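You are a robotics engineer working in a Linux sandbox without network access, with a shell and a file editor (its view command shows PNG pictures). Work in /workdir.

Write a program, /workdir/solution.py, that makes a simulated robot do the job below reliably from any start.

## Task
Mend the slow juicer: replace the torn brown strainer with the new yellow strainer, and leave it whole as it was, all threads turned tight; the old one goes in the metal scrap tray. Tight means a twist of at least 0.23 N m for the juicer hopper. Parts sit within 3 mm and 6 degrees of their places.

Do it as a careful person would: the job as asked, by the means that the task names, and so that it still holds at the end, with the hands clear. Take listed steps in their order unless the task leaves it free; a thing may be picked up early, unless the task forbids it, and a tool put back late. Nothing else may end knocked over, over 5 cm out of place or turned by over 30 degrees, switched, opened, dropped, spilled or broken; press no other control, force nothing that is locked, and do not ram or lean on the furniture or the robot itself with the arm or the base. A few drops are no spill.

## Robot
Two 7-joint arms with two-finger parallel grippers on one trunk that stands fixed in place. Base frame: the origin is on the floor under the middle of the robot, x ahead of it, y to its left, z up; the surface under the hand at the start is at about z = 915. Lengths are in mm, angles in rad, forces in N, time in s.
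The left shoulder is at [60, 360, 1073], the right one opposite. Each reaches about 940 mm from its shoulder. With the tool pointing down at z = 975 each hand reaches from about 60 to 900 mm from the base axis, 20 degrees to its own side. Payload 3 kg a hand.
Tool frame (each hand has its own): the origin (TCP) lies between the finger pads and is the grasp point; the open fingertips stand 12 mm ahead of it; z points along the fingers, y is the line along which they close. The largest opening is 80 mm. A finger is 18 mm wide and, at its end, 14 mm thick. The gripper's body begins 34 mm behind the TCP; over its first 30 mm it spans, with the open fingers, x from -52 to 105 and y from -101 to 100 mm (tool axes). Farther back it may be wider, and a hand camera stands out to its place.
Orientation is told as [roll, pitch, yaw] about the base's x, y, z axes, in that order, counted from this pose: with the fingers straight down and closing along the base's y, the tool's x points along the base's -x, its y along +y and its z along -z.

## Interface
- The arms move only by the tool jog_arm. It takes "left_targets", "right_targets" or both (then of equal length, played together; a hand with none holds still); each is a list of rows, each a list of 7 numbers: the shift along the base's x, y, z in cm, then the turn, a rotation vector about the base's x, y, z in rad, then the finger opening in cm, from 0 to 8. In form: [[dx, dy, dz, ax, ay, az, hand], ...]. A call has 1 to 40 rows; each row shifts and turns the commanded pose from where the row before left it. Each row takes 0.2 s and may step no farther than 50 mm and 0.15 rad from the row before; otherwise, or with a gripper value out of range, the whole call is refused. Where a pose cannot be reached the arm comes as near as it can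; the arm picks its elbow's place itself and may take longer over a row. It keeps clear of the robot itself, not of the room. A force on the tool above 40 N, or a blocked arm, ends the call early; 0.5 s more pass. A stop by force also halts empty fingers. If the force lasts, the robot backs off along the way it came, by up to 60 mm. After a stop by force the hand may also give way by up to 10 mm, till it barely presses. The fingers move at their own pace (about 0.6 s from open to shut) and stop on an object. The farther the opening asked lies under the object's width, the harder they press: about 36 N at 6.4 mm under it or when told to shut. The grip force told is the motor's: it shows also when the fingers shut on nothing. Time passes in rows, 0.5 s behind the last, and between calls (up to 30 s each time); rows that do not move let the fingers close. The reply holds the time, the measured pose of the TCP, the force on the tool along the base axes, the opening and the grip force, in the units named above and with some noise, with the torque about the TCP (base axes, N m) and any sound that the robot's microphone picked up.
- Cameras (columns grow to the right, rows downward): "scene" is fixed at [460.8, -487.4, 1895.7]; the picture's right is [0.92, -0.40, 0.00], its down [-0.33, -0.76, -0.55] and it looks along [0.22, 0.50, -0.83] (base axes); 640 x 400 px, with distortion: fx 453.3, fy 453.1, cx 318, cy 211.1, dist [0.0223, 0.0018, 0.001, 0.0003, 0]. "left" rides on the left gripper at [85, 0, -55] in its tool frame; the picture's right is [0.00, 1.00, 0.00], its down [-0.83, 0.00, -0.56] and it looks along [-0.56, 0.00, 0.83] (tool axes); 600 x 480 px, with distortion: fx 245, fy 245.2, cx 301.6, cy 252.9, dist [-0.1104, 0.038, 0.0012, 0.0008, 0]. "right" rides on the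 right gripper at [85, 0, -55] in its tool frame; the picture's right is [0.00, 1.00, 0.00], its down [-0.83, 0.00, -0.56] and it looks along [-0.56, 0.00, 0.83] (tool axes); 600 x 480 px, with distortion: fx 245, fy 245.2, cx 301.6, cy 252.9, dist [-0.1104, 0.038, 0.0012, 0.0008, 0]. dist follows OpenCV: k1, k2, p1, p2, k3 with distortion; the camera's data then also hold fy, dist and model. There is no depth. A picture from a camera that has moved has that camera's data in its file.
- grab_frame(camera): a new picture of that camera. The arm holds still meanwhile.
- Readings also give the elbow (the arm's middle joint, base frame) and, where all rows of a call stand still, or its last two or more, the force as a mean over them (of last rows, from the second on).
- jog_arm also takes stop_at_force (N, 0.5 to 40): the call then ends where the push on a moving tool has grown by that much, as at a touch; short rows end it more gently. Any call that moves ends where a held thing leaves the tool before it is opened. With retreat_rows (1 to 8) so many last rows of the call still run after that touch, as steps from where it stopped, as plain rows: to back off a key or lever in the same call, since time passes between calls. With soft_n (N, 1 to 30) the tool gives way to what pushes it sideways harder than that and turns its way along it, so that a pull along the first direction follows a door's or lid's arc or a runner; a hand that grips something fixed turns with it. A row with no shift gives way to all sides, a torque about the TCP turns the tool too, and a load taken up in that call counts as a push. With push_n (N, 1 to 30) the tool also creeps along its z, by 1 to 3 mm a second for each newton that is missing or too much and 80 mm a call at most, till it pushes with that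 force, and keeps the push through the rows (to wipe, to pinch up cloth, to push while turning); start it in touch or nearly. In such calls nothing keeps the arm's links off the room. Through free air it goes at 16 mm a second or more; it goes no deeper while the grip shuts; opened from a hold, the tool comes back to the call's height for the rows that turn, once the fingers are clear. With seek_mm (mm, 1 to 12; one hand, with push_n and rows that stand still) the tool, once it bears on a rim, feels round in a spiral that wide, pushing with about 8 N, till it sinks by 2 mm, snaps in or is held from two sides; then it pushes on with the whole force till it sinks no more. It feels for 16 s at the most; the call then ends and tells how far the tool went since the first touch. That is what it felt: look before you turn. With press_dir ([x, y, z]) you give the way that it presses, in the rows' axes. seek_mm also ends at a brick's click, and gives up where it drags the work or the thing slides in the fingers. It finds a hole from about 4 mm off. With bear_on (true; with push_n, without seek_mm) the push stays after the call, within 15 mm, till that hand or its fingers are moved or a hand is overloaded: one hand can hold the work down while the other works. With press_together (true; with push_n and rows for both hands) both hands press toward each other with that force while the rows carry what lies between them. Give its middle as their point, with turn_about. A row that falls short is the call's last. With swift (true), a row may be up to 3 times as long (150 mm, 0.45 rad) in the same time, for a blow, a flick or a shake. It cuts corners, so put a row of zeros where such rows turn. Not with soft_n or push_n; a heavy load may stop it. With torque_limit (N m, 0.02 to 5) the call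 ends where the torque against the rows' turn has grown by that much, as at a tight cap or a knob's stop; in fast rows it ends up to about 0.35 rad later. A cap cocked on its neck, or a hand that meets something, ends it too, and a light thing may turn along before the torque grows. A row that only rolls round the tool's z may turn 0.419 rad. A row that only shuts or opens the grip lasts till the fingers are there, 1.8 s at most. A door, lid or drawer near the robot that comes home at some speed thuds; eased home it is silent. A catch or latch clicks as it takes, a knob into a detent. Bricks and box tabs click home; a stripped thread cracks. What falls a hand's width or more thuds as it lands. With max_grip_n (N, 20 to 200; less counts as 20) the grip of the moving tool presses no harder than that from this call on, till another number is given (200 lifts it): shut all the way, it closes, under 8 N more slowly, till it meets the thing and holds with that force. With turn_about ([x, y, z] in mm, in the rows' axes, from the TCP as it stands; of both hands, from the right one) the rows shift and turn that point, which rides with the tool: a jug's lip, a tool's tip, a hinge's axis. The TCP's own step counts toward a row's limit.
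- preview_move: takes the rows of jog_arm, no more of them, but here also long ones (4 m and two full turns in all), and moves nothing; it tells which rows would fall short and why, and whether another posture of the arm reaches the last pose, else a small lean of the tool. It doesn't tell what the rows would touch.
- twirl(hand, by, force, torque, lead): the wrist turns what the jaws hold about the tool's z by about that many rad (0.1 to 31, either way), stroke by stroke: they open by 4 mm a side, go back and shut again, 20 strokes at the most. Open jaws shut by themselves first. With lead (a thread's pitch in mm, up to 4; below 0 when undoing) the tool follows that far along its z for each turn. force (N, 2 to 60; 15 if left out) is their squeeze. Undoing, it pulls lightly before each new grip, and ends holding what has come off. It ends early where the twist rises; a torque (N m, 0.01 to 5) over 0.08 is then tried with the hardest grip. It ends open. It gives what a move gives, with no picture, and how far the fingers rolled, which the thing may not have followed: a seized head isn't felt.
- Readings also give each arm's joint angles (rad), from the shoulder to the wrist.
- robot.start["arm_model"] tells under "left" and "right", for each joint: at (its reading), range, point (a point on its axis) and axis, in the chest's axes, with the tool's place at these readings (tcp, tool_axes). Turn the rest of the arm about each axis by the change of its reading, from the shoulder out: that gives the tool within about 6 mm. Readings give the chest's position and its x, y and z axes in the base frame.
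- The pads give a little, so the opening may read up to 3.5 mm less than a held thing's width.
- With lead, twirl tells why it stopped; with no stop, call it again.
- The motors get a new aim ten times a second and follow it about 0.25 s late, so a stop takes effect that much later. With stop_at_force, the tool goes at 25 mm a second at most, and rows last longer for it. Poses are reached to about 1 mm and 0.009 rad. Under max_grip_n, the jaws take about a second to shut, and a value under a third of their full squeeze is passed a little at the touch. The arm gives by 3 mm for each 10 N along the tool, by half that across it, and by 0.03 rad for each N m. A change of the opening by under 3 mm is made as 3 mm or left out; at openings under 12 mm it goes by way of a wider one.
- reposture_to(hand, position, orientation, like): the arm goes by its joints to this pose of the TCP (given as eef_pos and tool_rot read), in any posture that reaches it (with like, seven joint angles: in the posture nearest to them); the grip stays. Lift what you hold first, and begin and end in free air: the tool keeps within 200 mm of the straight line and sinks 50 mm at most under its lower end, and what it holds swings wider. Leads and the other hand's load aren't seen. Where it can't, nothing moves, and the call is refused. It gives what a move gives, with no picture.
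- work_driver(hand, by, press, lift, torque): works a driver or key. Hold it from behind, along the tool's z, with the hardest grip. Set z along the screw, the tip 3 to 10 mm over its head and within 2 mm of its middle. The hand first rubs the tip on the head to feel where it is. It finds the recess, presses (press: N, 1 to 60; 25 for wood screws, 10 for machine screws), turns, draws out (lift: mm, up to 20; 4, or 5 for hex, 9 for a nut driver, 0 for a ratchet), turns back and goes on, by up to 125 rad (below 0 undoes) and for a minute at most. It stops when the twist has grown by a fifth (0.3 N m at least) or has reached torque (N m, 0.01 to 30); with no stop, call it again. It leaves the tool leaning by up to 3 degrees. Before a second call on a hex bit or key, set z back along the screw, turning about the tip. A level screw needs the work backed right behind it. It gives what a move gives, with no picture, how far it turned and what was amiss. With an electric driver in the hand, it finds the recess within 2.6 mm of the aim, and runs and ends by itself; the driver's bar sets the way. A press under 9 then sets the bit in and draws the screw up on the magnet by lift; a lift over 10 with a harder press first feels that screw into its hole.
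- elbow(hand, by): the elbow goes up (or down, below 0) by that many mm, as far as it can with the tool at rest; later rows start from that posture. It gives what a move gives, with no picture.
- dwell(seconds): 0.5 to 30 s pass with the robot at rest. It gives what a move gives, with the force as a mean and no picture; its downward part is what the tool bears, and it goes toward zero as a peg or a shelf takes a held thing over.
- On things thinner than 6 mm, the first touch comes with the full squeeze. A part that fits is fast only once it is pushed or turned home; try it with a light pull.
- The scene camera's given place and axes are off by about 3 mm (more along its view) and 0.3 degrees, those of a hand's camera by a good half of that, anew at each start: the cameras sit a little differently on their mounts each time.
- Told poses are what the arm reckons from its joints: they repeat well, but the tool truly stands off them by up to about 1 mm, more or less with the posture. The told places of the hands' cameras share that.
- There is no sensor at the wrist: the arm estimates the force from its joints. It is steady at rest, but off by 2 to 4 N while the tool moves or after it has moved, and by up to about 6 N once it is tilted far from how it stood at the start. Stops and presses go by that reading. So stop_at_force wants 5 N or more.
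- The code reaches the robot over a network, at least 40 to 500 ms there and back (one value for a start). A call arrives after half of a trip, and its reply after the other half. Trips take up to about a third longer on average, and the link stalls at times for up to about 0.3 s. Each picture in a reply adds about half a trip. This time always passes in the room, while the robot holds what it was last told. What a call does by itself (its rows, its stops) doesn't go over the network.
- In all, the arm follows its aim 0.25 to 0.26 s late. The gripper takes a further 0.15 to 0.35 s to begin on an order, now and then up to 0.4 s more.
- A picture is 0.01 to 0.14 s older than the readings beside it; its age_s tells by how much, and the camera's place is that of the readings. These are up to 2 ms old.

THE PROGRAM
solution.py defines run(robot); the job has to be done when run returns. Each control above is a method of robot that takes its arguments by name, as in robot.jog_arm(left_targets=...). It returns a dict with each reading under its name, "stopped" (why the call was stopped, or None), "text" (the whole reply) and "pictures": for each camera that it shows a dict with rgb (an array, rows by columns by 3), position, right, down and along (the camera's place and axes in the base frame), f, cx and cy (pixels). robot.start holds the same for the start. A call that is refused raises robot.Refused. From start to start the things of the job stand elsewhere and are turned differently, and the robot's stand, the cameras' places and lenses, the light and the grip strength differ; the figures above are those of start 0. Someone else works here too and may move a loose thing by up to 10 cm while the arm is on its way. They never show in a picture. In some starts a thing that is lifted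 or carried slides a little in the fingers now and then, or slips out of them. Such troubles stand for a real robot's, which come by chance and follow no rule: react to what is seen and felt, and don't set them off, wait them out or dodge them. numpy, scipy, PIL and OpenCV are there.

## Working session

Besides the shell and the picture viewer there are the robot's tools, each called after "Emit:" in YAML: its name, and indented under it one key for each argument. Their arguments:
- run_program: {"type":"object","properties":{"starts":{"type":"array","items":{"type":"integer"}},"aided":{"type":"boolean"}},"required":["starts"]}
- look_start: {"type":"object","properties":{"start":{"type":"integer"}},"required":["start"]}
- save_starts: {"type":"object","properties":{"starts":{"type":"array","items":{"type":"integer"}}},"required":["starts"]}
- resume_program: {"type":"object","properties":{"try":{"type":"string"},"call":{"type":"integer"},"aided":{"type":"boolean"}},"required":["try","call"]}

Start 0 reads:
time: 0.0
left_eef_pos: [554.4, 390.6, 1354.1]
left_tool_rot: [-0.002, 0.002, -0.004]
left_wrist_force: [0.0, 0.0, 0.0]
left_ft_torque: [0.0, 0.0, 0.0]
left_width: 80.0
left_grasp_force: 0.1
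left_joint angles: [-0.04, -0.096, -0.021, 1.443, 0.0, 1.798, -0.065]
left_elbow: [112.1, 364.0, 1395.1]
right_eef_pos: [453.8, -170.8, 1388.0]
right_tool_rot: [0.0, 0.0, 0.0]
right_wrist_force: [0.0, 0.0, 0.0]
right_ft_torque: [0.0, 0.0, 0.0]
right_width: 80.0
right_grasp_force: 0.0
right_joint angles: [0.22, -0.234, 0.18, 1.491, 0.044, 1.881, 0.408]
right_elbow: [62.2, -344.0, 1399.0]
chest position: [0.1, -0.1, 1073.0]
chest axes: [[1.0, 0.0, 0.0], [0.0, 1.0, 0.0], [0.0, 0.0, 1.0]]
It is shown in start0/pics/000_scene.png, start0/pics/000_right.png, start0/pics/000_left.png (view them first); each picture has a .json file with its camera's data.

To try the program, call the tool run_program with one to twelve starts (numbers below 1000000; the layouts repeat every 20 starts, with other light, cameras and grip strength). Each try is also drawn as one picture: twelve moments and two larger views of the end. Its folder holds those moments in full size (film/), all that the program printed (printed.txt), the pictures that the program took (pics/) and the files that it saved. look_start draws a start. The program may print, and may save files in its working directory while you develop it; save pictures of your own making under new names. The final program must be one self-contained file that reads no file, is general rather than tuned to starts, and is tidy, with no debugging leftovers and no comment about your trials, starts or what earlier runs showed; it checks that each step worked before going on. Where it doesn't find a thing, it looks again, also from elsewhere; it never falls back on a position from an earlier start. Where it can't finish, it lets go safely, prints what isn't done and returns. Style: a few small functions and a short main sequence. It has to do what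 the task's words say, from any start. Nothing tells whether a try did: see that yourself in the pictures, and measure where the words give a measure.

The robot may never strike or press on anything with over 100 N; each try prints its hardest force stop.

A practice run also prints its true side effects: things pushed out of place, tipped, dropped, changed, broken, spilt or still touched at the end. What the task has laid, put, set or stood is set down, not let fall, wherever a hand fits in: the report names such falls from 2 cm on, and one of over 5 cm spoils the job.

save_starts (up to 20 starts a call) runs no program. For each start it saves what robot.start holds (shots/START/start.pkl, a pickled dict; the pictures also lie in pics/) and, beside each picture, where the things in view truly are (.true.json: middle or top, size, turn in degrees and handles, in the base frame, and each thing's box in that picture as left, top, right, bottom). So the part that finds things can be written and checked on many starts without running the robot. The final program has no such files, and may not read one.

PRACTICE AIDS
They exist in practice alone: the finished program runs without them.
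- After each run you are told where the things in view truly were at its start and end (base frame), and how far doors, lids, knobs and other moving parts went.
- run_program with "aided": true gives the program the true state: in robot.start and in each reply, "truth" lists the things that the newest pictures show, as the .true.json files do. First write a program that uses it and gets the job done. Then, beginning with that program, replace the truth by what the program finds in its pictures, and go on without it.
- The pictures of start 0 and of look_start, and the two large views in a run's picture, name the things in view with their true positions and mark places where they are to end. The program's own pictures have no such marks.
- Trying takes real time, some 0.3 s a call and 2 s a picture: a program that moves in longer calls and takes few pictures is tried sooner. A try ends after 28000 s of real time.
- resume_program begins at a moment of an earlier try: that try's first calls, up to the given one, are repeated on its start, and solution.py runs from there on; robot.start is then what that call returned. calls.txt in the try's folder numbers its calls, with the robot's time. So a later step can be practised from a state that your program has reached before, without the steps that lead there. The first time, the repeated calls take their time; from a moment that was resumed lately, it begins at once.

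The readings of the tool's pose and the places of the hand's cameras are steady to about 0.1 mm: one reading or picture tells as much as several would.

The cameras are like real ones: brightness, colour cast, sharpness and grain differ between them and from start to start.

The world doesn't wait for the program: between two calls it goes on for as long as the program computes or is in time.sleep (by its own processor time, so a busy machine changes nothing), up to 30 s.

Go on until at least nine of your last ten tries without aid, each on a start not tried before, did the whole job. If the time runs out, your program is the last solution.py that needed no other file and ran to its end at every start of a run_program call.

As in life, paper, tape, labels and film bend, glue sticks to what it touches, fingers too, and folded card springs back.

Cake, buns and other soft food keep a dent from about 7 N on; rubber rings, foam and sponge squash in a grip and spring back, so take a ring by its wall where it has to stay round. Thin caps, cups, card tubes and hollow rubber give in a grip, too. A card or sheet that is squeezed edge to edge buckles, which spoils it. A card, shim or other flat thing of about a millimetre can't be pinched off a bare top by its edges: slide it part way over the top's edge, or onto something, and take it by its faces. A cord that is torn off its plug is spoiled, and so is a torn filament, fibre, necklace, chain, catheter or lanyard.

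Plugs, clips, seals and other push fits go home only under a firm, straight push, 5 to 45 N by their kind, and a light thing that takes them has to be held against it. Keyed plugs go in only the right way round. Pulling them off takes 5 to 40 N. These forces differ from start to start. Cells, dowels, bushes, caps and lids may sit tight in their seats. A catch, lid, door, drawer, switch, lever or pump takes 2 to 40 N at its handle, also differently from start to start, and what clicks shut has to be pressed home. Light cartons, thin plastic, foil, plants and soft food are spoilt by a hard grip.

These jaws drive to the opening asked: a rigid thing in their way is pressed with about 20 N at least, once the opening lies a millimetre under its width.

```bash
cd /workdir; ls -laR . | head -50; cat start0/pics/*.json; nproc; free -g; python3 -c "import cv2, scipy, numpy; print(cv2.__version__, scipy.__version__, numpy.__version__)"
```

```text
.:
total 16
drwxr-xr-x  4 agent agent 4096 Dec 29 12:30 .
drwxr-xr-x 22 root  root  4096 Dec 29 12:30 ..
drwxr-xr-x  2 agent agent 4096 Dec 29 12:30 pics
drwxr-xr-x  3 agent agent 4096 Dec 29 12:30 start0

./pics:
total 8
drwxr-xr-x 2 agent agent 4096 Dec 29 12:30 .
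drwxr-xr-x 4 agent agent 4096 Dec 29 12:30 ..

./start0:
total 12
drwxr-xr-x 3 agent agent 4096 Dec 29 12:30 .
drwxr-xr-x 4 agent agent 4096 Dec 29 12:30 ..
drwxr-xr-x 2 agent agent 4096 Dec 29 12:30 pics

./start0/pics:
total 1224
drwxr-xr-x 2 agent agent   4096 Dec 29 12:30 .
drwxr-xr-x 3 agent agent   4096 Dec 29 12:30 ..
-rw-r--r-- 1 agent agent    272 Jan  1  1970 000_left.json
-rw-r--r-- 1 agent agent 405137 Jan  1  1970 000_left.png
-rw-r--r-- 1 agent agent    269 Jan  1  1970 000_right.json
-rw-r--r-- 1 agent agent 415449 Jan  1  1970 000_right.png
-rw-r--r-- 1 agent agent    273 Jan  1  1970 000_scene.json
-rw-r--r-- 1 agent agent 406426 Jan  1  1970 000_scene.png
{"position": [469.0, 390.5, 1408.4], "right": [0.0047, 1.0, -0.0006], "down": [0.8288, -0.0036, 0.5596], "along": [0.5596, -0.0031, -0.8288], "f": 245.0, "cx": 301.6, "cy": 252.9, "fy": 245.2, "dist": [-0.1104, 0.038, 0.0012, 0.0008, 0], "model": "radial", "age_s": 0.116}{"position": [370.0, -171.2, 1442.0], "right": [0.0003, 1.0, 0.0016], "down": [0.8278, -0.0012, 0.561], "along": [0.561, 0.0012, -0.8278], "f": 245.0, "cx": 301.6, "cy": 252.9, "fy": 245.2, "dist": [-0.1104, 0.038, 0.0012, 0.0008, 0], "model": "radial", "age_s": 0.127}{"position": [460.8, -487.4, 1895.7], "right": [0.9162, -0.4006, 0.0], "down": [-0.3344, -0.7649, -0.5506], "along": [0.2206, 0.5045, -0.8348], "f": 453.3, "cx": 318.0, "cy": 211.1, "fy": 453.1, "dist": [0.0223, 0.0018, 0.001, 0.0003, 0], "model": "radial", "age_s": 0.131}2
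               total        used        free      shared  buff/cache   available
Mem:               3           0           3           0           0           3
Swap:              0           0           0
4.12.0 1.16.1 2.3.5
```

View /workdir/start0/pics/000_scene.png

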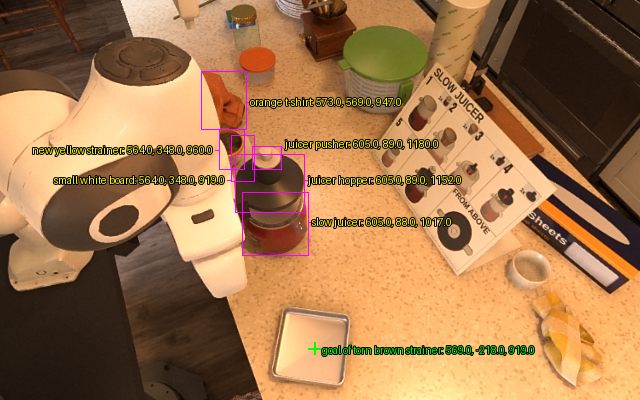

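View /workdir/start0/pics/000_right.png

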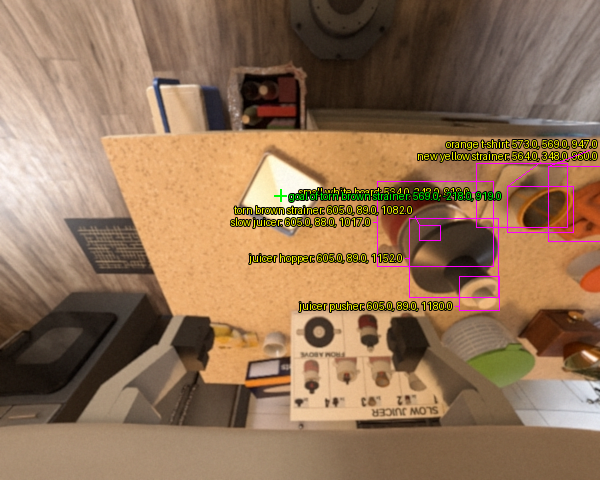

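View /workdir/start0/pics/000_left.png

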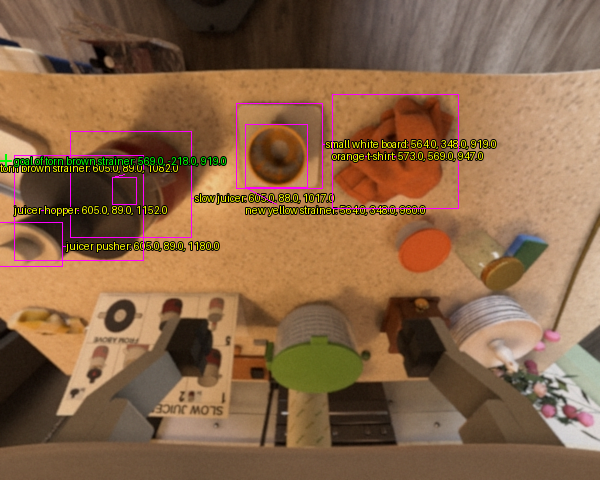

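Emit:
save_starts:
  starts: [0,1,2,3,4,5,6,7,8,9,10,11,12,13,14,15,16,17,18,19]

```text
shots/0: start.pkl, pics/000_scene.true.json, pics/000_right.true.json, pics/000_left.true.json
shots/1: start.pkl, pics/000_scene.true.json, pics/000_right.true.json, pics/000_left.true.json
shots/2: start.pkl, pics/000_scene.true.json, pics/000_right.true.json, pics/000_left.true.json
shots/3: start.pkl, pics/000_scene.true.json, pics/000_right.true.json, pics/000_left.true.json
shots/4: start.pkl, pics/000_scene.true.json, pics/000_right.true.json, pics/000_left.true.json
shots/5: start.pkl, pics/000_scene.true.json, pics/000_right.true.json, pics/000_left.true.json
shots/6: start.pkl, pics/000_scene.true.json, pics/000_right.true.json, pics/000_left.true.json
shots/7: start.pkl, pics/000_scene.true.json, pics/000_right.true.json, pics/000_left.true.json
shots/8: start.pkl, pics/000_scene.true.json, pics/000_right.true.json, pics/000_left.true.json
shots/9: start.pkl, pics/000_scene.true.json, pics/000_right.true.json, pics/000_left.true.json
shots/10: start.pkl, pics/000_scene.true.json, pics/000_right.true.json, pics/000_left.true.json
shots/11: start.pkl, pics/000_scene.true.json, pics/000_right.true.json, pics/000_left.true.json
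shots/12: start.pkl, pics/000_scene.true.json, pics/000_right.true.json, pics/000_left.true.json
shots/13: start.pkl, pics/000_scene.true.json, pics/000_right.true.json, pics/000_left.true.json
shots/14: start.pkl, pics/000_scene.true.json, pics/000_right.true.json, pics/000_left.true.json
shots/15: start.pkl, pics/000_scene.true.json, pics/000_right.true.json, pics/000_left.true.json
shots/16: start.pkl, pics/000_scene.true.json, pics/000_right.true.json, pics/000_left.true.json
shots/17: start.pkl, pics/000_scene.true.json, pics/000_right.true.json, pics/000_left.true.json
shots/18: start.pkl, pics/000_scene.true.json, pics/000_right.true.json, pics/000_left.true.json
shots/19: start.pkl, pics/000_scene.true.json, pics/000_right.true.json, pics/000_left.true.json
```

```bash
cd /workdir; ls shots/0 shots/0/pics; cat shots/0/pics/*.true.json; python3 -c "
import pickle
d=pickle.load(open('shots/0/start.pkl','rb'))
for k,v in d.items():
    if k=='pictures':
        for c,p in v.items(): print(c,{a:(b if a!='rgb' else b.shape) for a,b in p.items()})
    else: print(k,repr(v))
"
```

```text
shots/0:
pics
start.pkl

shots/0/pics:
000_left.json
000_left.png
000_left.true.json
000_right.json
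000_right.png
000_right.true.json
000_scene.json
000_scene.png
000_scene.true.json
{"time_s": 0.0, "things": [{"name": "slow juicer", "centre": [605.0, 88.0, 1017.0], "size": [229.0, 156.0, 205.0], "yaw": -73.0, "tilt": 0, "foot_top_z": [915.0, 1120.0], "box": [70, 131, 191, 237]}, {"name": "new yellow strainer", "centre": [564.0, 348.0, 960.0], "size": [100.0, 100.0, 72.0], "yaw": -91.0, "tilt": 0, "foot_top_z": [924.0, 996.0], "box": [245, 124, 307, 187]}, {"name": "juicer pusher", "centre": [605.0, 89.0, 1180.0], "size": [56.0, 56.0, 80.0], "yaw": -73.0, "tilt": 0, "foot_top_z": [1140.0, 1220.0], "box": [-6, 222, 62, 266]}, {"name": "juicer hopper", "centre": [605.0, 89.0, 1152.0], "size": [147.0, 147.0, 85.0], "yaw": -73.0, "tilt": 0, "foot_top_z": [1110.0, 1195.0], "box": [14, 155, 143, 260]}, {"name": "torn brown strainer", "centre": [605.0, 89.0, 1082.0], "size": [100.0, 100.0, 72.0], "yaw": -73.0, "tilt": 0, "foot_top_z": [1046.0, 1118.0], "box": [112, 177, 136, 204]}, {"name": "scrap tray", "top": [569.0, -218.0, 919.0], "size": [144.0, 144.0], "yaw": -122.0}, {"name": "small white board", "centre": [564.0, 348.0, 919.0], "size": [150.0, 150.0, 9.0], "yaw": -91.0, "tilt": 0, "foot_top_z": [915.0, 924.0], "box": [236, 103, 322, 188]}, {"name": "orange t-shirt", "centre": [573.0, 569.0, 947.0], "corners": [[672.0, 525.0, 917.0], [502.0, 669.0, 918.0], [472.0, 620.0, 919.0], [620.0, 451.0, 923.0]], "top_z": 1026.0, "own_corners": [[494.0, 565.0, 916.0], [566.0, 573.0, 916.0], [622.0, 471.0, 916.0], [518.0, 646.0, 916.0]], "lies_open": 0.2, "neck": [657.0, 546.0, 920.0], "box": [332, 94, 458, 208]}]}{"time_s": 0.0, "things": [{"name": "slow juicer", "centre": [605.0, 88.0, 1017.0], "size": [229.0, 156.0, 205.0], "yaw": -73.0, "tilt": 0, "foot_top_z": [915.0, 1120.0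], "box": [377, 181, 493, 266]}, {"name": "new yellow strainer", "centre": [564.0, 348.0, 960.0], "size": [100.0, 100.0, 72.0], "yaw": -91.0, "tilt": 0, "foot_top_z": [924.0, 996.0], "box": [507, 186, 573, 232]}, {"name": "juicer pusher", "centre": [605.0, 89.0, 1180.0], "size": [56.0, 56.0, 80.0], "yaw": -73.0, "tilt": 0, "foot_top_z": [1140.0, 1220.0], "box": [459, 276, 499, 310]}, {"name": "juicer hopper", "centre": [605.0, 89.0, 1152.0], "size": [147.0, 147.0, 85.0], "yaw": -73.0, "tilt": 0, "foot_top_z": [1110.0, 1195.0], "box": [409, 218, 498, 297]}, {"name": "torn brown strainer", "centre": [605.0, 89.0, 1082.0], "size": [100.0, 100.0, 72.0], "yaw": -73.0, "tilt": 0, "foot_top_z": [1046.0, 1118.0], "box": [419, 225, 440, 240]}, {"name": "scrap tray", "top": [569.0, -218.0, 919.0], "size": [144.0, 144.0], "yaw": -122.0}, {"name": "small white board", "centre": [564.0, 348.0, 919.0], "size": [150.0, 150.0, 9.0], "yaw": -91.0, "tilt": 0, "foot_top_z": [915.0, 924.0], "box": [476, 163, 567, 227]}, {"name": "orange t-shirt", "centre": [573.0, 569.0, 947.0], "corners": [[672.0, 525.0, 917.0], [502.0, 669.0, 918.0], [472.0, 620.0, 919.0], [620.0, 451.0, 923.0]], "top_z": 1026.0, "own_corners": [[494.0, 565.0, 916.0], [566.0, 573.0, 916.0], [622.0, 471.0, 916.0], [518.0, 646.0, 916.0]], "lies_open": 0.2, "neck": [657.0, 546.0, 920.0], "box": [548, 166, 630, 241]}]}{"time_s": 0.0, "things": [{"name": "slow juicer", "centre": [605.0, 88.0, 1017.0], "size": [229.0, 156.0, 205.0], "yaw": -73.0, "tilt": 0, "foot_top_z": [915.0, 1120.0], "box": [242, 192, 308, 255]}, {"name": "new yellow strainer", "centre": [564.0, 348.0, 960.0], "size": [100.0, 100.0, 72.0], "yaw": -91.0, "tilt": 0, "foot_top_z": [924.0, 996.0], "box": [219, 129, 244, 169]}, {"name": "juicer pusher", "centre":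 [605.0, 89.0, 1180.0], "size": [56.0, 56.0, 80.0], "yaw": -73.0, "tilt": 0, "foot_top_z": [1140.0, 1220.0], "box": [252, 146, 281, 169]}, {"name": "juicer hopper", "centre": [605.0, 89.0, 1152.0], "size": [147.0, 147.0, 85.0], "yaw": -73.0, "tilt": 0, "foot_top_z": [1110.0, 1195.0], "box": [235, 154, 304, 212]}, {"name": "torn brown strainer", "centre": [605.0, 89.0, 1082.0], "size": [100.0, 100.0, 72.0], "yaw": -73.0, "tilt": 0, "foot_top_z": [1046.0, 1118.0]}, {"name": "scrap tray", "top": [569.0, -218.0, 919.0], "size": [144.0, 144.0], "yaw": -122.0}, {"name": "small white board", "centre": [564.0, 348.0, 919.0], "size": [150.0, 150.0, 9.0], "yaw": -91.0, "tilt": 0, "foot_top_z": [915.0, 924.0], "box": [231, 135, 254, 181]}, {"name": "orange t-shirt", "centre": [573.0, 569.0, 947.0], "corners": [[672.0, 525.0, 917.0], [502.0, 669.0, 918.0], [472.0, 620.0, 919.0], [620.0, 451.0, 923.0]], "top_z": 1026.0, "own_corners": [[494.0, 565.0, 916.0], [566.0, 573.0, 916.0], [622.0, 471.0, 916.0], [518.0, 646.0, 916.0]], "lies_open": 0.2, "neck": [657.0, 546.0, 920.0], "box": [201, 71, 246, 129]}]}stopped None
text 'time: 0.0\nleft_eef_pos: [554.4, 390.6, 1354.1]\nleft_tool_rot: [-0.002, 0.002, -0.004]\nleft_wrist_force: [0.0, 0.0, 0.0]\nleft_ft_torque: [0.0, 0.0, 0.0]\nleft_width: 80.0\nleft_grasp_force: 0.1\nleft_joint angles: [-0.04, -0.096, -0.021, 1.443, 0.0, 1.798, -0.065]\nleft_elbow: [112.1, 364.0, 1395.1]\nright_eef_pos: [453.8, -170.8, 1388.0]\nright_tool_rot: [0.0, 0.0, 0.0]\nright_wrist_force: [0.0, 0.0, 0.0]\nright_ft_torque: [0.0, 0.0, 0.0]\nright_width: 80.0\nright_grasp_force: 0.0\nright_joint angles: [0.22, -0.234, 0.18, 1.491, 0.044, 1.881, 0.408]\nright_elbow: [62.2, -344.0, 1399.0]\nchest position: [0.1, -0.1, 1073.0]\nchest axes: [[1.0, 0.0, 0.0], [0.0, 1.0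, 0.0], [0.0, 0.0, 1.0]]'
time 0.0
left_eef_pos [554.4, 390.6, 1354.1]
left_tool_rot [-0.002, 0.002, -0.004]
left_wrist_force [0.0, 0.0, 0.0]
left_ft_torque [0.0, 0.0, 0.0]
left_width 80.0
left_grasp_force 0.1
left_joint angles [-0.04, -0.096, -0.021, 1.443, 0.0, 1.798, -0.065]
left_elbow [112.1, 364.0, 1395.1]
right_eef_pos [453.8, -170.8, 1388.0]
right_tool_rot [0.0, 0.0, 0.0]
right_wrist_force [0.0, 0.0, 0.0]
right_ft_torque [0.0, 0.0, 0.0]
right_width 80.0
right_grasp_force 0.0
right_joint angles [0.22, -0.234, 0.18, 1.491, 0.044, 1.881, 0.408]
right_elbow [62.2, -344.0, 1399.0]
chest position [0.1, -0.1, 1073.0]
chest axes [[1.0, 0.0, 0.0], [0.0, 1.0, 0.0], [0.0, 0.0, 1.0]]
scene {'position': array([ 460.8, -487.4, 1895.7]), 'right': array([ 0.9162, -0.4006,  0.    ]), 'down': array([-0.3344, -0.7649, -0.5506]), 'along': array([ 0.2206,  0.5045, -0.8348]), 'f': 453.3, 'cx': 318.0, 'cy': 211.1, 'fy': 453.1, 'dist': array([0.0223, 0.0018, 0.001 , 0.0003, 0.    ]), 'model': 'radial', 'age_s': 0.131, 'rgb': (400, 640, 3)}
right {'position': array([ 370. , -171.2, 1442. ]), 'right': array([3.0e-04, 1.0e+00, 1.6e-03]), 'down': array([ 0.8278, -0.0012,  0.561 ]), 'along': array([ 0.561 ,  0.0012, -0.8278]), 'f': 245.0, 'cx': 301.6, 'cy': 252.9, 'fy': 245.2, 'dist': array([-0.1104,  0.038 ,  0.0012,  0.0008,  0.    ]), 'model': 'radial', 'age_s': 0.127, 'rgb': (480, 600, 3)}
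left {'position': array([ 469. ,  390.5, 1408.4]), 'right': array([ 4.7e-03,  1.0e+00, -6.0e-04]), 'down': array([ 0.8288, -0.0036,  0.5596]), 'along': array([ 0.5596, -0.0031, -0.8288]), 'f': 245.0, 'cx': 301.6, 'cy': 252.9, 'fy': 245.2, 'dist': array([-0.1104,  0.038 ,  0.0012,  0.0008,  0.    ]), 'model': 'radial', 'age_s': 0.116, 'rgb': (480, 600, 3)}
arm_model {'left': {'at': [-0.04084, -0.09599, -0.02042, 1.44269, 0.0, 1.79717, -0.0651], 'range': [[-2.86234, 2.86234], [-1.72788, 1.72788], [-2.86234, 2.86234], [0.10472, 3.03687], [-2.86234, 2.86234], [-0.57596, 3.12414], [-3.64774, 2.07694]], 'point': [[60.0, 360.0, 0.0], [60.0, 360.0, 0.0], [29.7, 358.8, 314.5], [111.7, 363.8, 322.5], [467.1, 385.9, 488.2], [467.1, 385.9, 488.2], [554.7, 391.0, 381.0]], 'axis': [[0.0, 0.0, -1.0], [-0.0408, 0.9992, 0.0], [0.0958, 0.0039, -0.9954], [-0.0611, 0.9981, -0.002], [-0.9732, -0.06, -0.2222], [-0.0611, 0.9981, -0.002], [0.0022, 0.0021, 1.0]], 'slides': [False, False, False, False, False, False, False], 'tcp': [554.5, 390.8, 281.0], 'tool_axes': [[-1.0, 0.0039, 0.0022], [0.0039, 1.0, -0.0021], [-0.0022, -0.0021, -1.0]]}, 'right': {'at': [0.21991, -0.23405, 0.18012, 1.49034, 0.04381, 1.88146, 0.40841], 'range': [[-2.86234, 2.86234], [-1.72788, 1.72788], [-2.86234, 2.86234], [0.10472, 3.03687], [-2.86234, 2.86234], [-0.57596, 3.12414], [-3.64774, 2.07694]], 'point': [[60.0, -360.0, 0.0], [60.0, -360.0, 0.0], [-11.5, -376.0, 307.4], [62.3, -344.3, 326.2], [373.3, -205.8, 522.0], [373.3, -205.8, 522.0], [454.1, -170.8, 415.0]], 'axis': [[0.0, 0.0, 1.0], [-0.2182, 0.9759, 0.0], [-0.2263, -0.0506, 0.9728], [-0.3847, 0.9221, -0.0415], [0.8738, 0.3783, 0.3055], [-0.3974, 0.9177, 0.0001], [-0.0003, 0.0, -1.0]], 'slides': [False, False, False, False, False, False, False], 'tcp': [454.0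, -170.8, 315.0], 'tool_axes': [[-1.0, -0.0002, 0.0003], [-0.0002, 1.0, 0.0], [-0.0003, 0.0, -1.0]]}}
```

```bash
cd /workdir; cat > summ.py <<'E'
import json,pickle
for s in range(20):
    T={}
    for c in ['scene','left','right']:
        for t in json.load(open(f'shots/{s}/pics/000_{c}.true.json'))['things']: T[t['name']]=t
    d=pickle.load(open(f'shots/{s}/start.pkl','rb'))
    print('==',s,d['left_eef_pos'],d['right_eef_pos'],d['pictures']['scene']['position'],d['chest position'])
    for n,t in T.items(): print('   ',n,t.get('centre',t.get('top')),t.get('size'),t.get('yaw'),t.get('foot_top_z'))
E
python3 summ.py
python3 -c "
from PIL import Image
import pickle
for k in range(3):
  im=Image.new('RGB',(640*3,400*3))
  for i in range(9):
    s=k*9+i
    if s>19: break
    d=pickle.load(open(f'shots/{s}/start.pkl','rb'))
    im.paste(Image.fromarray(d['pictures']['scene']['rgb']),(640*(i%3),400*(i//3)))
  im.save(f'pics/scenes{k}.png')
"
```

```text
== 0 [554.4, 390.6, 1354.1] [453.8, -170.8, 1388.0] [ 460.8 -487.4 1895.7] [0.1, -0.1, 1073.0]
    slow juicer [605.0, 88.0, 1017.0] [229.0, 156.0, 205.0] -73.0 [915.0, 1120.0]
    new yellow strainer [564.0, 348.0, 960.0] [100.0, 100.0, 72.0] -91.0 [924.0, 996.0]
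    juicer pusher [605.0, 89.0, 1180.0] [56.0, 56.0, 80.0] -73.0 [1140.0, 1220.0]
    juicer hopper [605.0, 89.0, 1152.0] [147.0, 147.0, 85.0] -73.0 [1110.0, 1195.0]
    torn brown strainer [605.0, 89.0, 1082.0] [100.0, 100.0, 72.0] -73.0 [1046.0, 1118.0]
    scrap tray [569.0, -218.0, 919.0] [144.0, 144.0] -122.0 None
    small white board [564.0, 348.0, 919.0] [150.0, 150.0, 9.0] -91.0 [915.0, 924.0]
    orange t-shirt [573.0, 569.0, 947.0] None None None
== 1 [492.4, 361.6, 1356.3] [478.3, -81.6, 1341.7] [ 228.7 -556.7 1702.2] [-0.1, -0.1, 1073.1]
    slow juicer [554.0, 112.0, 1017.0] [229.0, 156.0, 205.0] -91.0 [915.0, 1120.0]
    new yellow strainer [474.0, 363.0, 958.0] [100.0, 100.0, 72.0] -16.0 [906.0, 1010.0]
    juicer pusher [554.0, 113.0, 1180.0] [56.0, 56.0, 80.0] -91.0 [1140.0, 1220.0]
    juicer hopper [554.0, 113.0, 1152.0] [147.0, 147.0, 85.0] -91.0 [1110.0, 1195.0]
    torn brown strainer [554.0, 113.0, 1082.0] [100.0, 100.0, 72.0] -91.0 [1046.0, 1118.0]
    scrap tray [503.0, -164.0, 919.0] [144.0, 144.0] -97.0 None
    metal scrap tray [503.0, -164.0, 929.0] [150.0, 150.0, 28.0] -97.0 [915.0, 943.0]
    small white board [562.0, 382.0, 919.0] [150.0, 150.0, 9.0] -94.0 [915.0, 924.0]
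== 2 [534.3, 402.0, 1368.6] [474.1, -101.6, 1359.3] [ -61.5 1048.2 1816.3] [0.0, 0.2, 1072.9]
    slow juicer [523.0, 131.0, 1017.0] [229.0, 156.0, 205.0] -95.0 [915.0, 1120.0]
    new yellow strainer [553.0, 457.0, 958.0] [100.0, 100.0, 72.0] -150.0 [903.0, 1013.0]
    juicer pusher [523.0, 132.0, 1180.0] [56.0, 56.0, 80.0] -95.0 [1140.0, 1220.0]
    juicer hopper [523.0, 132.0, 1152.0] [147.0, 147.0, 85.0] -95.0 [1110.0, 1195.0]
    torn brown strainer [523.0, 132.0, 1082.0] [100.0, 100.0, 72.0] -95.0 [1046.0, 1118.0]
    scrap tray [516.0, -132.0, 919.0] [144.0, 144.0] -113.0 None
    metal scrap tray [516.0, -132.0, 929.0] [150.0, 150.0, 28.0] -113.0 [915.0, 943.0]
== 3 [407.3, 320.0, 1406.3] [406.8, -57.9, 1363.9] [ 104.  1408.6 2127.5] [-0.1, 0.2, 1073.1]
    slow juicer [549.0, 123.0, 1017.0] [229.0, 156.0, 205.0] -111.0 [915.0, 1120.0]
    new yellow strainer [491.0, 418.0, 960.0] [100.0, 100.0, 72.0] -142.0 [924.0, 996.0]
    juicer pusher [550.0, 124.0, 1180.0] [56.0, 56.0, 80.0] -111.0 [1140.0, 1220.0]
    juicer hopper [550.0, 124.0, 1152.0] [147.0, 147.0, 85.0] -111.0 [1110.0, 1195.0]
    torn brown strainer [550.0, 124.0, 1082.0] [100.0, 100.0, 72.0] -111.0 [1046.0, 1118.0]
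    scrap tray [528.0, -194.0, 919.0] [144.0, 144.0] -122.0 None
== 4 [387.3, 292.7, 1403.3] [334.9, -25.9, 1421.4] [ 343.4 -498.8 1807.3] [-0.1, 0.1, 1072.9]
    slow juicer [514.0, 123.0, 1017.0] [229.0, 156.0, 205.0] -70.0 [915.0, 1120.0]
    new yellow strainer [514.0, 419.0, 960.0] [100.0, 100.0, 72.0] 93.0 [924.0, 996.0]
    juicer pusher [514.0, 124.0, 1180.0] [56.0, 56.0, 80.0] -70.0 [1140.0, 1220.0]
    juicer hopper [514.0, 124.0, 1152.0] [147.0, 147.0, 85.0] -70.0 [1110.0, 1195.0]
    torn brown strainer [514.0, 124.0, 1082.0] [100.0, 100.0, 72.0] -70.0 [1046.0, 1118.0]
    scrap tray [513.0, -166.0, 919.0] [144.0, 144.0] -100.0 None
== 5 [399.3, 348.0, 1419.9] [335.1, -20.4, 1401.0] [ 341.4  790.1 2166.4] [-0.0, -0.1, 1073.0]
    slow juicer [585.0, 153.0, 1017.0] [229.0, 156.0, 205.0] -83.0 [915.0, 1120.0]
    new yellow strainer [576.0, 370.0, 960.0] [100.0, 100.0, 72.0] 167.0 [924.0, 996.0]
    juicer pusher [584.0, 154.0, 1180.0] [56.0, 56.0, 80.0] -83.0 [1140.0, 1220.0]
    juicer hopper [584.0, 154.0, 1152.0] [147.0, 147.0, 85.0] -83.0 [1110.0, 1195.0]
    torn brown strainer [584.0, 154.0, 1082.0] [100.0, 100.0, 72.0] -83.0 [1046.0, 1118.0]
    scrap tray [553.0, -108.0, 919.0] [144.0, 144.0] -72.0 None
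== 6 [434.2, 216.1, 1431.6] [457.2, -162.1, 1382.6] [ 485.3  545.2 1892. ] [0.1, 0.0, 1073.1]
    slow juicer [571.0, 69.0, 1017.0] [229.0, 156.0, 205.0] -86.0 [915.0, 1120.0]
    new yellow strainer [564.0, 298.0, 960.0] [100.0, 100.0, 72.0] -22.0 [924.0, 996.0]
    juicer pusher [570.0, 70.0, 1180.0] [56.0, 56.0, 80.0] -86.0 [1140.0, 1220.0]
    juicer hopper [570.0, 70.0, 1152.0] [147.0, 147.0, 85.0] -86.0 [1110.0, 1195.0]
    scrap tray [553.0, -182.0, 919.0] [144.0, 144.0] -113.0 None
== 7 [477.1, 254.6, 1371.2] [395.8, -108.2, 1417.5] [ 507.  -468.8 1907.1] [-0.1, 0.1, 1073.1]
    slow juicer [656.0, 33.0, 1017.0] [229.0, 156.0, 205.0] -157.0 [915.0, 1120.0]
    new yellow strainer [658.0, 331.0, 960.0] [100.0, 100.0, 72.0] 12.0 [924.0, 996.0]
    juicer pusher [657.0, 34.0, 1180.0] [56.0, 56.0, 80.0] -157.0 [1140.0, 1220.0]
    juicer hopper [657.0, 34.0, 1152.0] [147.0, 147.0, 85.0] -157.0 [1110.0, 1195.0]
    torn brown strainer [657.0, 34.0, 1082.0] [100.0, 100.0, 72.0] -157.0 [1046.0, 1118.0]
    scrap tray [568.0, -210.0, 919.0] [144.0, 144.0] -65.0 None
== 8 [424.6, 235.2, 1374.3] [446.8, -188.0, 1410.8] [ 504.   692.5 1755.3] [-0.2, 0.2, 1072.9]
    slow juicer [575.0, 50.0, 1017.0] [229.0, 156.0, 205.0] -74.0 [915.0, 1120.0]
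    new yellow strainer [570.0, 297.0, 960.0] [100.0, 100.0, 72.0] 123.0 [924.0, 996.0]
    juicer pusher [574.0, 51.0, 1180.0] [56.0, 56.0, 80.0] -74.0 [1140.0, 1220.0]
    juicer hopper [574.0, 51.0, 1152.0] [147.0, 147.0, 85.0] -74.0 [1110.0, 1195.0]
    torn brown strainer [574.0, 51.0, 1082.0] [100.0, 100.0, 72.0] -74.0 [1046.0, 1118.0]
    scrap tray [552.0, -236.0, 919.0] [144.0, 144.0] -80.0 None
== 9 [419.6, 243.3, 1404.8] [464.3, -138.6, 1392.6] [ 283.1 -950.8 1895. ] [-0.1, 0.1, 1072.8]
    slow juicer [636.0, 50.0, 1017.0] [229.0, 156.0, 205.0] -94.0 [915.0, 1120.0]
    new yellow strainer [533.0, 268.0, 957.0] [100.0, 100.0, 72.0] 161.0 [905.0, 1009.0]
    juicer pusher [636.0, 51.0, 1180.0] [56.0, 56.0, 80.0] -94.0 [1140.0, 1220.0]
    juicer hopper [636.0, 51.0, 1152.0] [147.0, 147.0, 85.0] -94.0 [1110.0, 1195.0]
    torn brown strainer [636.0, 51.0, 1082.0] [100.0, 100.0, 72.0] -94.0 [1046.0, 1118.0]
    scrap tray [595.0, -249.0, 919.0] [144.0, 144.0] -98.0 None
== 10 [479.8, 294.2, 1370.9] [329.4, -67.1, 1423.4] [ 156.9 -552.1 1653.2] [-0.1, -0.1, 1073.0]
    slow juicer [616.0, 63.0, 1017.0] [229.0, 156.0, 205.0] -95.0 [915.0, 1120.0]
    new yellow strainer [633.0, 348.0, 960.0] [100.0, 100.0, 72.0] 28.0 [924.0, 996.0]
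    juicer pusher [616.0, 65.0, 1180.0] [56.0, 56.0, 80.0] -95.0 [1140.0, 1220.0]
    juicer hopper [616.0, 65.0, 1152.0] [147.0, 147.0, 85.0] -95.0 [1110.0, 1195.0]
    torn brown strainer [616.0, 65.0, 1082.0] [100.0, 100.0, 72.0] -95.0 [1046.0, 1118.0]
    scrap tray [541.0, -207.0, 919.0] [144.0, 144.0] -88.0 None
== 11 [418.3, 246.2, 1338.5] [475.7, -95.4, 1344.4] [-364.9 1034.  2102.5] [0.0, -0.0, 1073.1]
    slow juicer [558.0, 74.0, 1017.0] [229.0, 156.0, 205.0] -89.0 [915.0, 1120.0]
    new yellow strainer [552.0, 347.0, 960.0] [100.0, 100.0, 72.0] 43.0 [924.0, 996.0]
    juicer pusher [558.0, 75.0, 1180.0] [56.0, 56.0, 80.0] -89.0 [1140.0, 1220.0]
    juicer hopper [558.0, 75.0, 1152.0] [147.0, 147.0, 85.0] -89.0 [1110.0, 1195.0]
    torn brown strainer [558.0, 75.0, 1082.0] [100.0, 100.0, 72.0] -89.0 [1046.0, 1118.0]
    scrap tray [593.0, -181.0, 919.0] [144.0, 144.0] -100.0 None
    metal scrap tray [593.0, -181.0, 929.0] [150.0, 150.0, 28.0] -100.0 [915.0, 943.0]
    small white board [568.0, 295.0, 919.0] [150.0, 150.0, 9.0] -77.0 [915.0, 924.0]
== 12 [489.2, 292.1, 1387.0] [445.0, -193.4, 1408.1] [ 307.2  633.3 1746.7] [-0.0, 0.0, 1072.8]
    slow juicer [576.0, 41.0, 1017.0] [229.0, 156.0, 205.0] -98.0 [915.0, 1120.0]
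    new yellow strainer [542.0, 243.0, 957.0] [100.0, 100.0, 72.0] -180.0 [910.0, 1004.0]
    juicer pusher [576.0, 42.0, 1180.0] [56.0, 56.0, 80.0] -98.0 [1140.0, 1220.0]
    juicer hopper [576.0, 42.0, 1152.0] [147.0, 147.0, 85.0] -98.0 [1110.0, 1195.0]
    torn brown strainer [576.0, 42.0, 1082.0] [100.0, 100.0, 72.0] -98.0 [1046.0, 1118.0]
    scrap tray [537.0, -183.0, 919.0] [144.0, 144.0] -90.0 None
== 13 [481.4, 355.0, 1376.8] [456.5, -163.8, 1381.2] [ 140.5  955.6 1953.6] [0.1, -0.1, 1073.2]
    slow juicer [575.0, 84.0, 1017.0] [229.0, 156.0, 205.0] -49.0 [915.0, 1120.0]
    new yellow strainer [539.0, 371.0, 958.0] [100.0, 100.0, 72.0] 137.0 [904.0, 1011.0]
    juicer pusher [574.0, 85.0, 1180.0] [56.0, 56.0, 80.0] -49.0 [1140.0, 1220.0]
    juicer hopper [574.0, 85.0, 1152.0] [147.0, 147.0, 85.0] -49.0 [1110.0, 1195.0]
    torn brown strainer [574.0, 85.0, 1082.0] [100.0, 100.0, 72.0] -49.0 [1046.0, 1118.0]
    scrap tray [586.0, -237.0, 919.0] [144.0, 144.0] -65.0 None
== 14 [498.4, 379.2, 1376.2] [318.4, -107.5, 1441.4] [ 369.  -584.8 1799.9] [0.0, -0.0, 1072.8]
    slow juicer [601.0, 96.0, 1017.0] [229.0, 156.0, 205.0] -82.0 [915.0, 1120.0]
    new yellow strainer [587.0, 399.0, 960.0] [100.0, 100.0, 72.0] 153.0 [924.0, 996.0]
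    juicer pusher [601.0, 97.0, 1180.0] [56.0, 56.0, 80.0] -82.0 [1140.0, 1220.0]
    juicer hopper [601.0, 97.0, 1152.0] [147.0, 147.0, 85.0] -82.0 [1110.0, 1195.0]
    torn brown strainer [601.0, 97.0, 1082.0] [100.0, 100.0, 72.0] -82.0 [1046.0, 1118.0]
    scrap tray [566.0, -234.0, 919.0] [144.0, 144.0] -62.0 None
== 15 [466.6, 304.5, 1393.8] [316.4, -113.3, 1441.0] [ 380.2 -699.1 1635.5] [-0.2, -0.1, 1072.9]
    slow juicer [596.0, 59.0, 1017.0] [229.0, 156.0, 205.0] -68.0 [915.0, 1120.0]
    new yellow strainer [571.0, 365.0, 960.0] [100.0, 100.0, 72.0] 73.0 [924.0, 996.0]
    juicer pusher [596.0, 60.0, 1180.0] [56.0, 56.0, 80.0] -68.0 [1140.0, 1220.0]
    juicer hopper [596.0, 60.0, 1152.0] [147.0, 147.0, 85.0] -68.0 [1110.0, 1195.0]
    torn brown strainer [596.0, 60.0, 1082.0] [100.0, 100.0, 72.0] -68.0 [1046.0, 1118.0]
    scrap tray [562.0, -226.0, 919.0] [144.0, 144.0] -111.0 None
== 16 [455.9, 306.8, 1340.1] [466.2, -134.2, 1359.9] [-271.7 -807.7 2247. ] [0.1, -0.2, 1072.9]
    slow juicer [592.0, 77.0, 1017.0] [229.0, 156.0, 205.0] -107.0 [915.0, 1120.0]
    new yellow strainer [543.0, 356.0, 957.0] [100.0, 100.0, 72.0] 111.0 [906.0, 1008.0]
    juicer pusher [592.0, 78.0, 1180.0] [56.0, 56.0, 80.0] -107.0 [1140.0, 1220.0]
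    juicer hopper [592.0, 78.0, 1152.0] [147.0, 147.0, 85.0] -107.0 [1110.0, 1195.0]
    torn brown strainer [592.0, 78.0, 1082.0] [100.0, 100.0, 72.0] -107.0 [1046.0, 1118.0]
    scrap tray [547.0, -198.0, 919.0] [144.0, 144.0] -89.0 None
== 17 [466.4, 271.1, 1395.6] [474.3, -102.3, 1353.3] [ 323.2  749.9 1687.1] [-0.1, 0.0, 1073.1]
    slow juicer [577.0, 60.0, 1017.0] [229.0, 156.0, 205.0] -126.0 [915.0, 1120.0]
    new yellow strainer [584.0, 374.0, 960.0] [100.0, 100.0, 72.0] -96.0 [924.0, 996.0]
    juicer pusher [578.0, 61.0, 1180.0] [56.0, 56.0, 80.0] -126.0 [1140.0, 1220.0]
    juicer hopper [578.0, 61.0, 1152.0] [147.0, 147.0, 85.0] -126.0 [1110.0, 1195.0]
    torn brown strainer [578.0, 61.0, 1082.0] [100.0, 100.0, 72.0] -126.0 [1046.0, 1118.0]
    scrap tray [585.0, -227.0, 919.0] [144.0, 144.0] -78.0 None
== 18 [552.8, 399.8, 1361.4] [481.7, -58.2, 1339.9] [ 157.   662.2 1682.1] [0.2, 0.1, 1073.0]
    slow juicer [545.0, 109.0, 1017.0] [229.0, 156.0, 205.0] -98.0 [915.0, 1120.0]
    new yellow strainer [563.0, 317.0, 960.0] [100.0, 100.0, 72.0] 59.0 [924.0, 996.0]
    juicer pusher [545.0, 110.0, 1180.0] [56.0, 56.0, 80.0] -98.0 [1140.0, 1220.0]
    juicer hopper [545.0, 110.0, 1152.0] [147.0, 147.0, 85.0] -98.0 [1110.0, 1195.0]
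    torn brown strainer [545.0, 110.0, 1082.0] [100.0, 100.0, 72.0] -98.0 [1046.0, 1118.0]
    scrap tray [499.0, -181.0, 919.0] [144.0, 144.0] -87.0 None
    metal scrap tray [499.0, -181.0, 929.0] [150.0, 150.0, 28.0] -87.0 [915.0, 943.0]
    small white board [524.0, 351.0, 919.0] [150.0, 150.0, 9.0] -66.0 [915.0, 924.0]
== 19 [464.8, 293.1, 1348.1] [325.8, -83.6, 1440.4] [ 180.1 -882.4 1906.5] [-0.1, -0.0, 1072.9]
    slow juicer [590.0, 38.0, 1017.0] [229.0, 156.0, 205.0] -74.0 [915.0, 1120.0]
    new yellow strainer [580.0, 401.0, 957.0] [100.0, 100.0, 72.0] 53.0 [907.0, 1007.0]
    juicer pusher [590.0, 39.0, 1180.0] [56.0, 56.0, 80.0] -74.0 [1140.0, 1220.0]
    juicer hopper [590.0, 39.0, 1152.0] [147.0, 147.0, 85.0] -74.0 [1110.0, 1195.0]
    torn brown strainer [590.0, 39.0, 1082.0] [100.0, 100.0, 72.0] -74.0 [1046.0, 1118.0]
    scrap tray [560.0, -244.0, 919.0] [144.0, 144.0] -92.0 None
    small white board [593.0, 303.0, 919.0] [150.0, 150.0, 9.0] -104.0 [915.0, 924.0]
```

View /workdir/pics/scenes0.png

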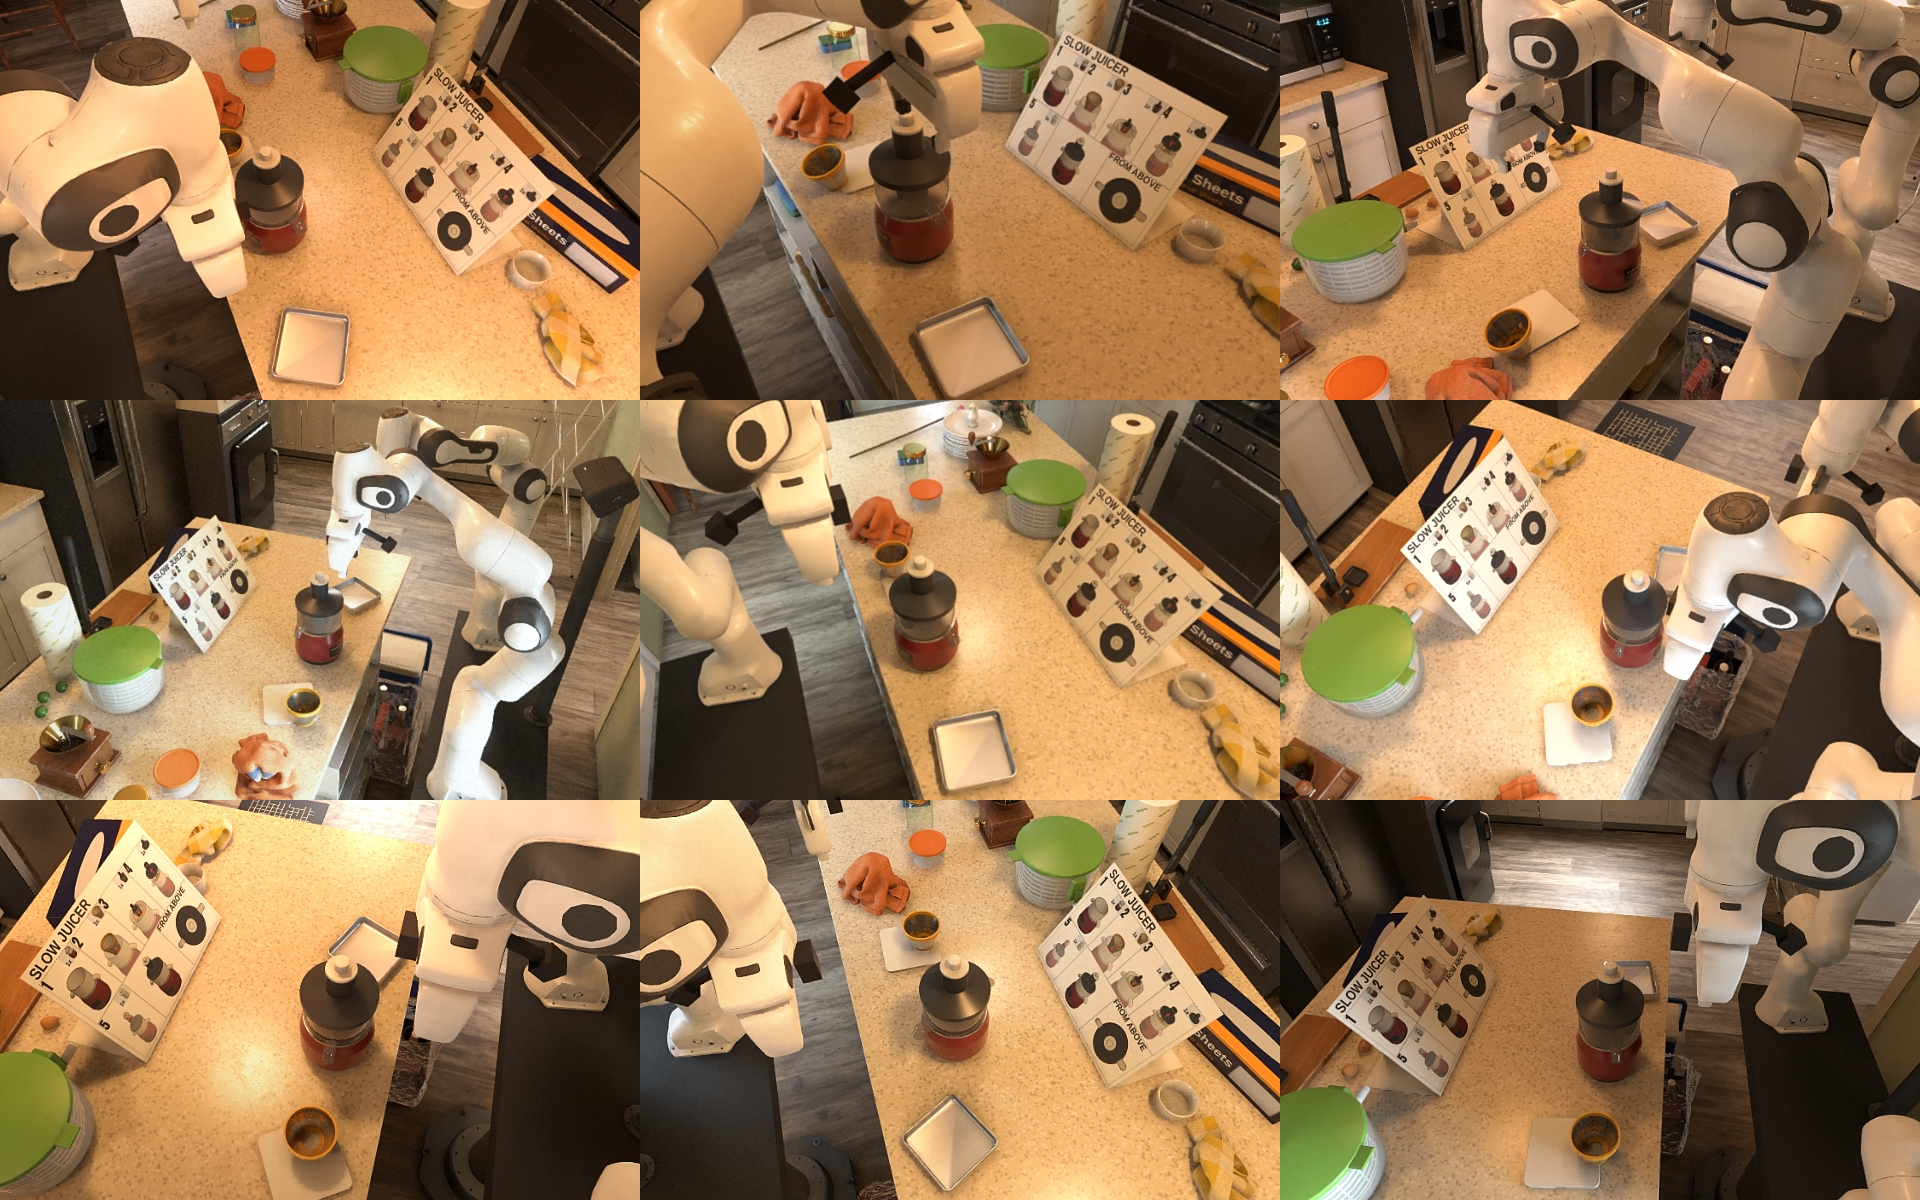

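```bash
cd /workdir; cat > lib.py <<'E'
import numpy as np, cv2, pickle
from scipy.spatial.transform import Rotation as Rot
R0 = np.diag([-1.0, 1.0, -1.0])
def rot_of(rpy): return Rot.from_euler('xyz', rpy).as_matrix() @ R0
def Rz(a): return Rot.from_rotvec([0,0,a]).as_matrix()
def Ry(a): return Rot.from_rotvec([0,a,0]).as_matrix()
def Rx(a): return Rot.from_rotvec([a,0,0]).as_matrix()
class Arm:
    def __init__(s, robot, side):
        s.r, s.side = robot, side
        s.last = robot.start
        s.p = np.array(robot.start[side+'_eef_pos'], float)
        s.R = rot_of(robot.start[side+'_tool_rot'])
        s.grip = 8.0
    def rows(s, p, R, step=45, turn=0.14):
        d = np.asarray(p, float)-s.p
        w = Rot.from_matrix(R @ s.R.T).as_rotvec()
        n = max(1, int(np.ceil(max(np.linalg.norm(d)/step, np.linalg.norm(w)/turn))))
        return [[*(d/n/10), *(w/n), s.grip] for _ in range(n)]
    def go(s, p=None, R=None, grip=None, step=45, turn=0.14, still=0, **kw):
        p = s.p if p is None else np.asarray(p, float)
        R = s.R if R is None else R
        if grip is not None: s.grip = grip
        rows = s.rows(p, R, step, turn) + [[0,0,0,0,0,0,s.grip]]*still
        for i in range(0, len(rows), 40):
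            s.last = s.r.jog_arm(**{s.side+'_targets': [[float(v) for v in r] for r in rows[i:i+40]]}, **kw)
            if s.last['stopped']: break
        if s.last['stopped']:
            s.sync()
        else:
            s.p, s.R = p.copy(), R
        return s.last
    def sync(s):
        s.p = np.array(s.last[s.side+'_eef_pos'], float); s.R = rot_of(s.last[s.side+'_tool_rot'])
    def brief(s):
        L=s.last; a=s.side
        return f"t={L['time']} p={L[a+'_eef_pos']} r={L[a+'_tool_rot']} F={L[a+'_wrist_force']} T={L[a+'_ft_torque']} w={L[a+'_width']} g={L[a+'_grasp_force']} j={L[a+'_joint angles']} stop={L['stopped']}"
    def look(s, name=None):
        r = s.r.grab_frame(camera=s.side)
        pic = r['pictures'][s.side]
        if name: pickle.dump({'pic':pic,'truth':r.get('truth'),'p':r.get(s.side+'_eef_pos'),'rot':r.get(s.side+'_tool_rot')}, open(name+'.pkl','wb'))
        return pic
E
cat lib.py > solution.py; cat >> solution.py <<'E'
def run(robot):
    L, Rr = Arm(robot,'left'), Arm(robot,'right')
    print(robot.start['truth'])
    r=Rr.go([640,-120,1330], Ry(-0.35)@R0); print(r['text']); print(r.keys(), r['pictures'].keys())
    Rr.look('card1')
    Rr.go([760,-60,1250], Ry(-0.35)@R0); print(Rr.brief())
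    Rr.look('card2')
    Rr.go([780,60,1270], Ry(-0.3)@R0); print(Rr.brief())
    Rr.look('card3')
    Rr.go([780,-120,1200], Ry(-0.3)@R0); print(Rr.brief())
    Rr.look('card4')
    Rr.go([600,-200,1330], R0); print(Rr.brief())
    Rr.go([600,-100,1180], Rz(np.pi/2)@Ry(-0.3)@R0); print(Rr.brief())
    Rr.look('j1')
    Rr.go([600,-200,1330], R0); print(Rr.brief())
    L.go([564,348,1100], R0); print(L.brief())
    L.look('s1')
    L.go([564,348,1050], R0); print(L.brief())
    L.look('s2')
    L.go([564,348,1300], R0)
    L.go([605,89,1280], R0); print(L.brief())
    L.look('j2')
    robot.grab_frame(camera='scene')
E
```

```text
(no output)
```

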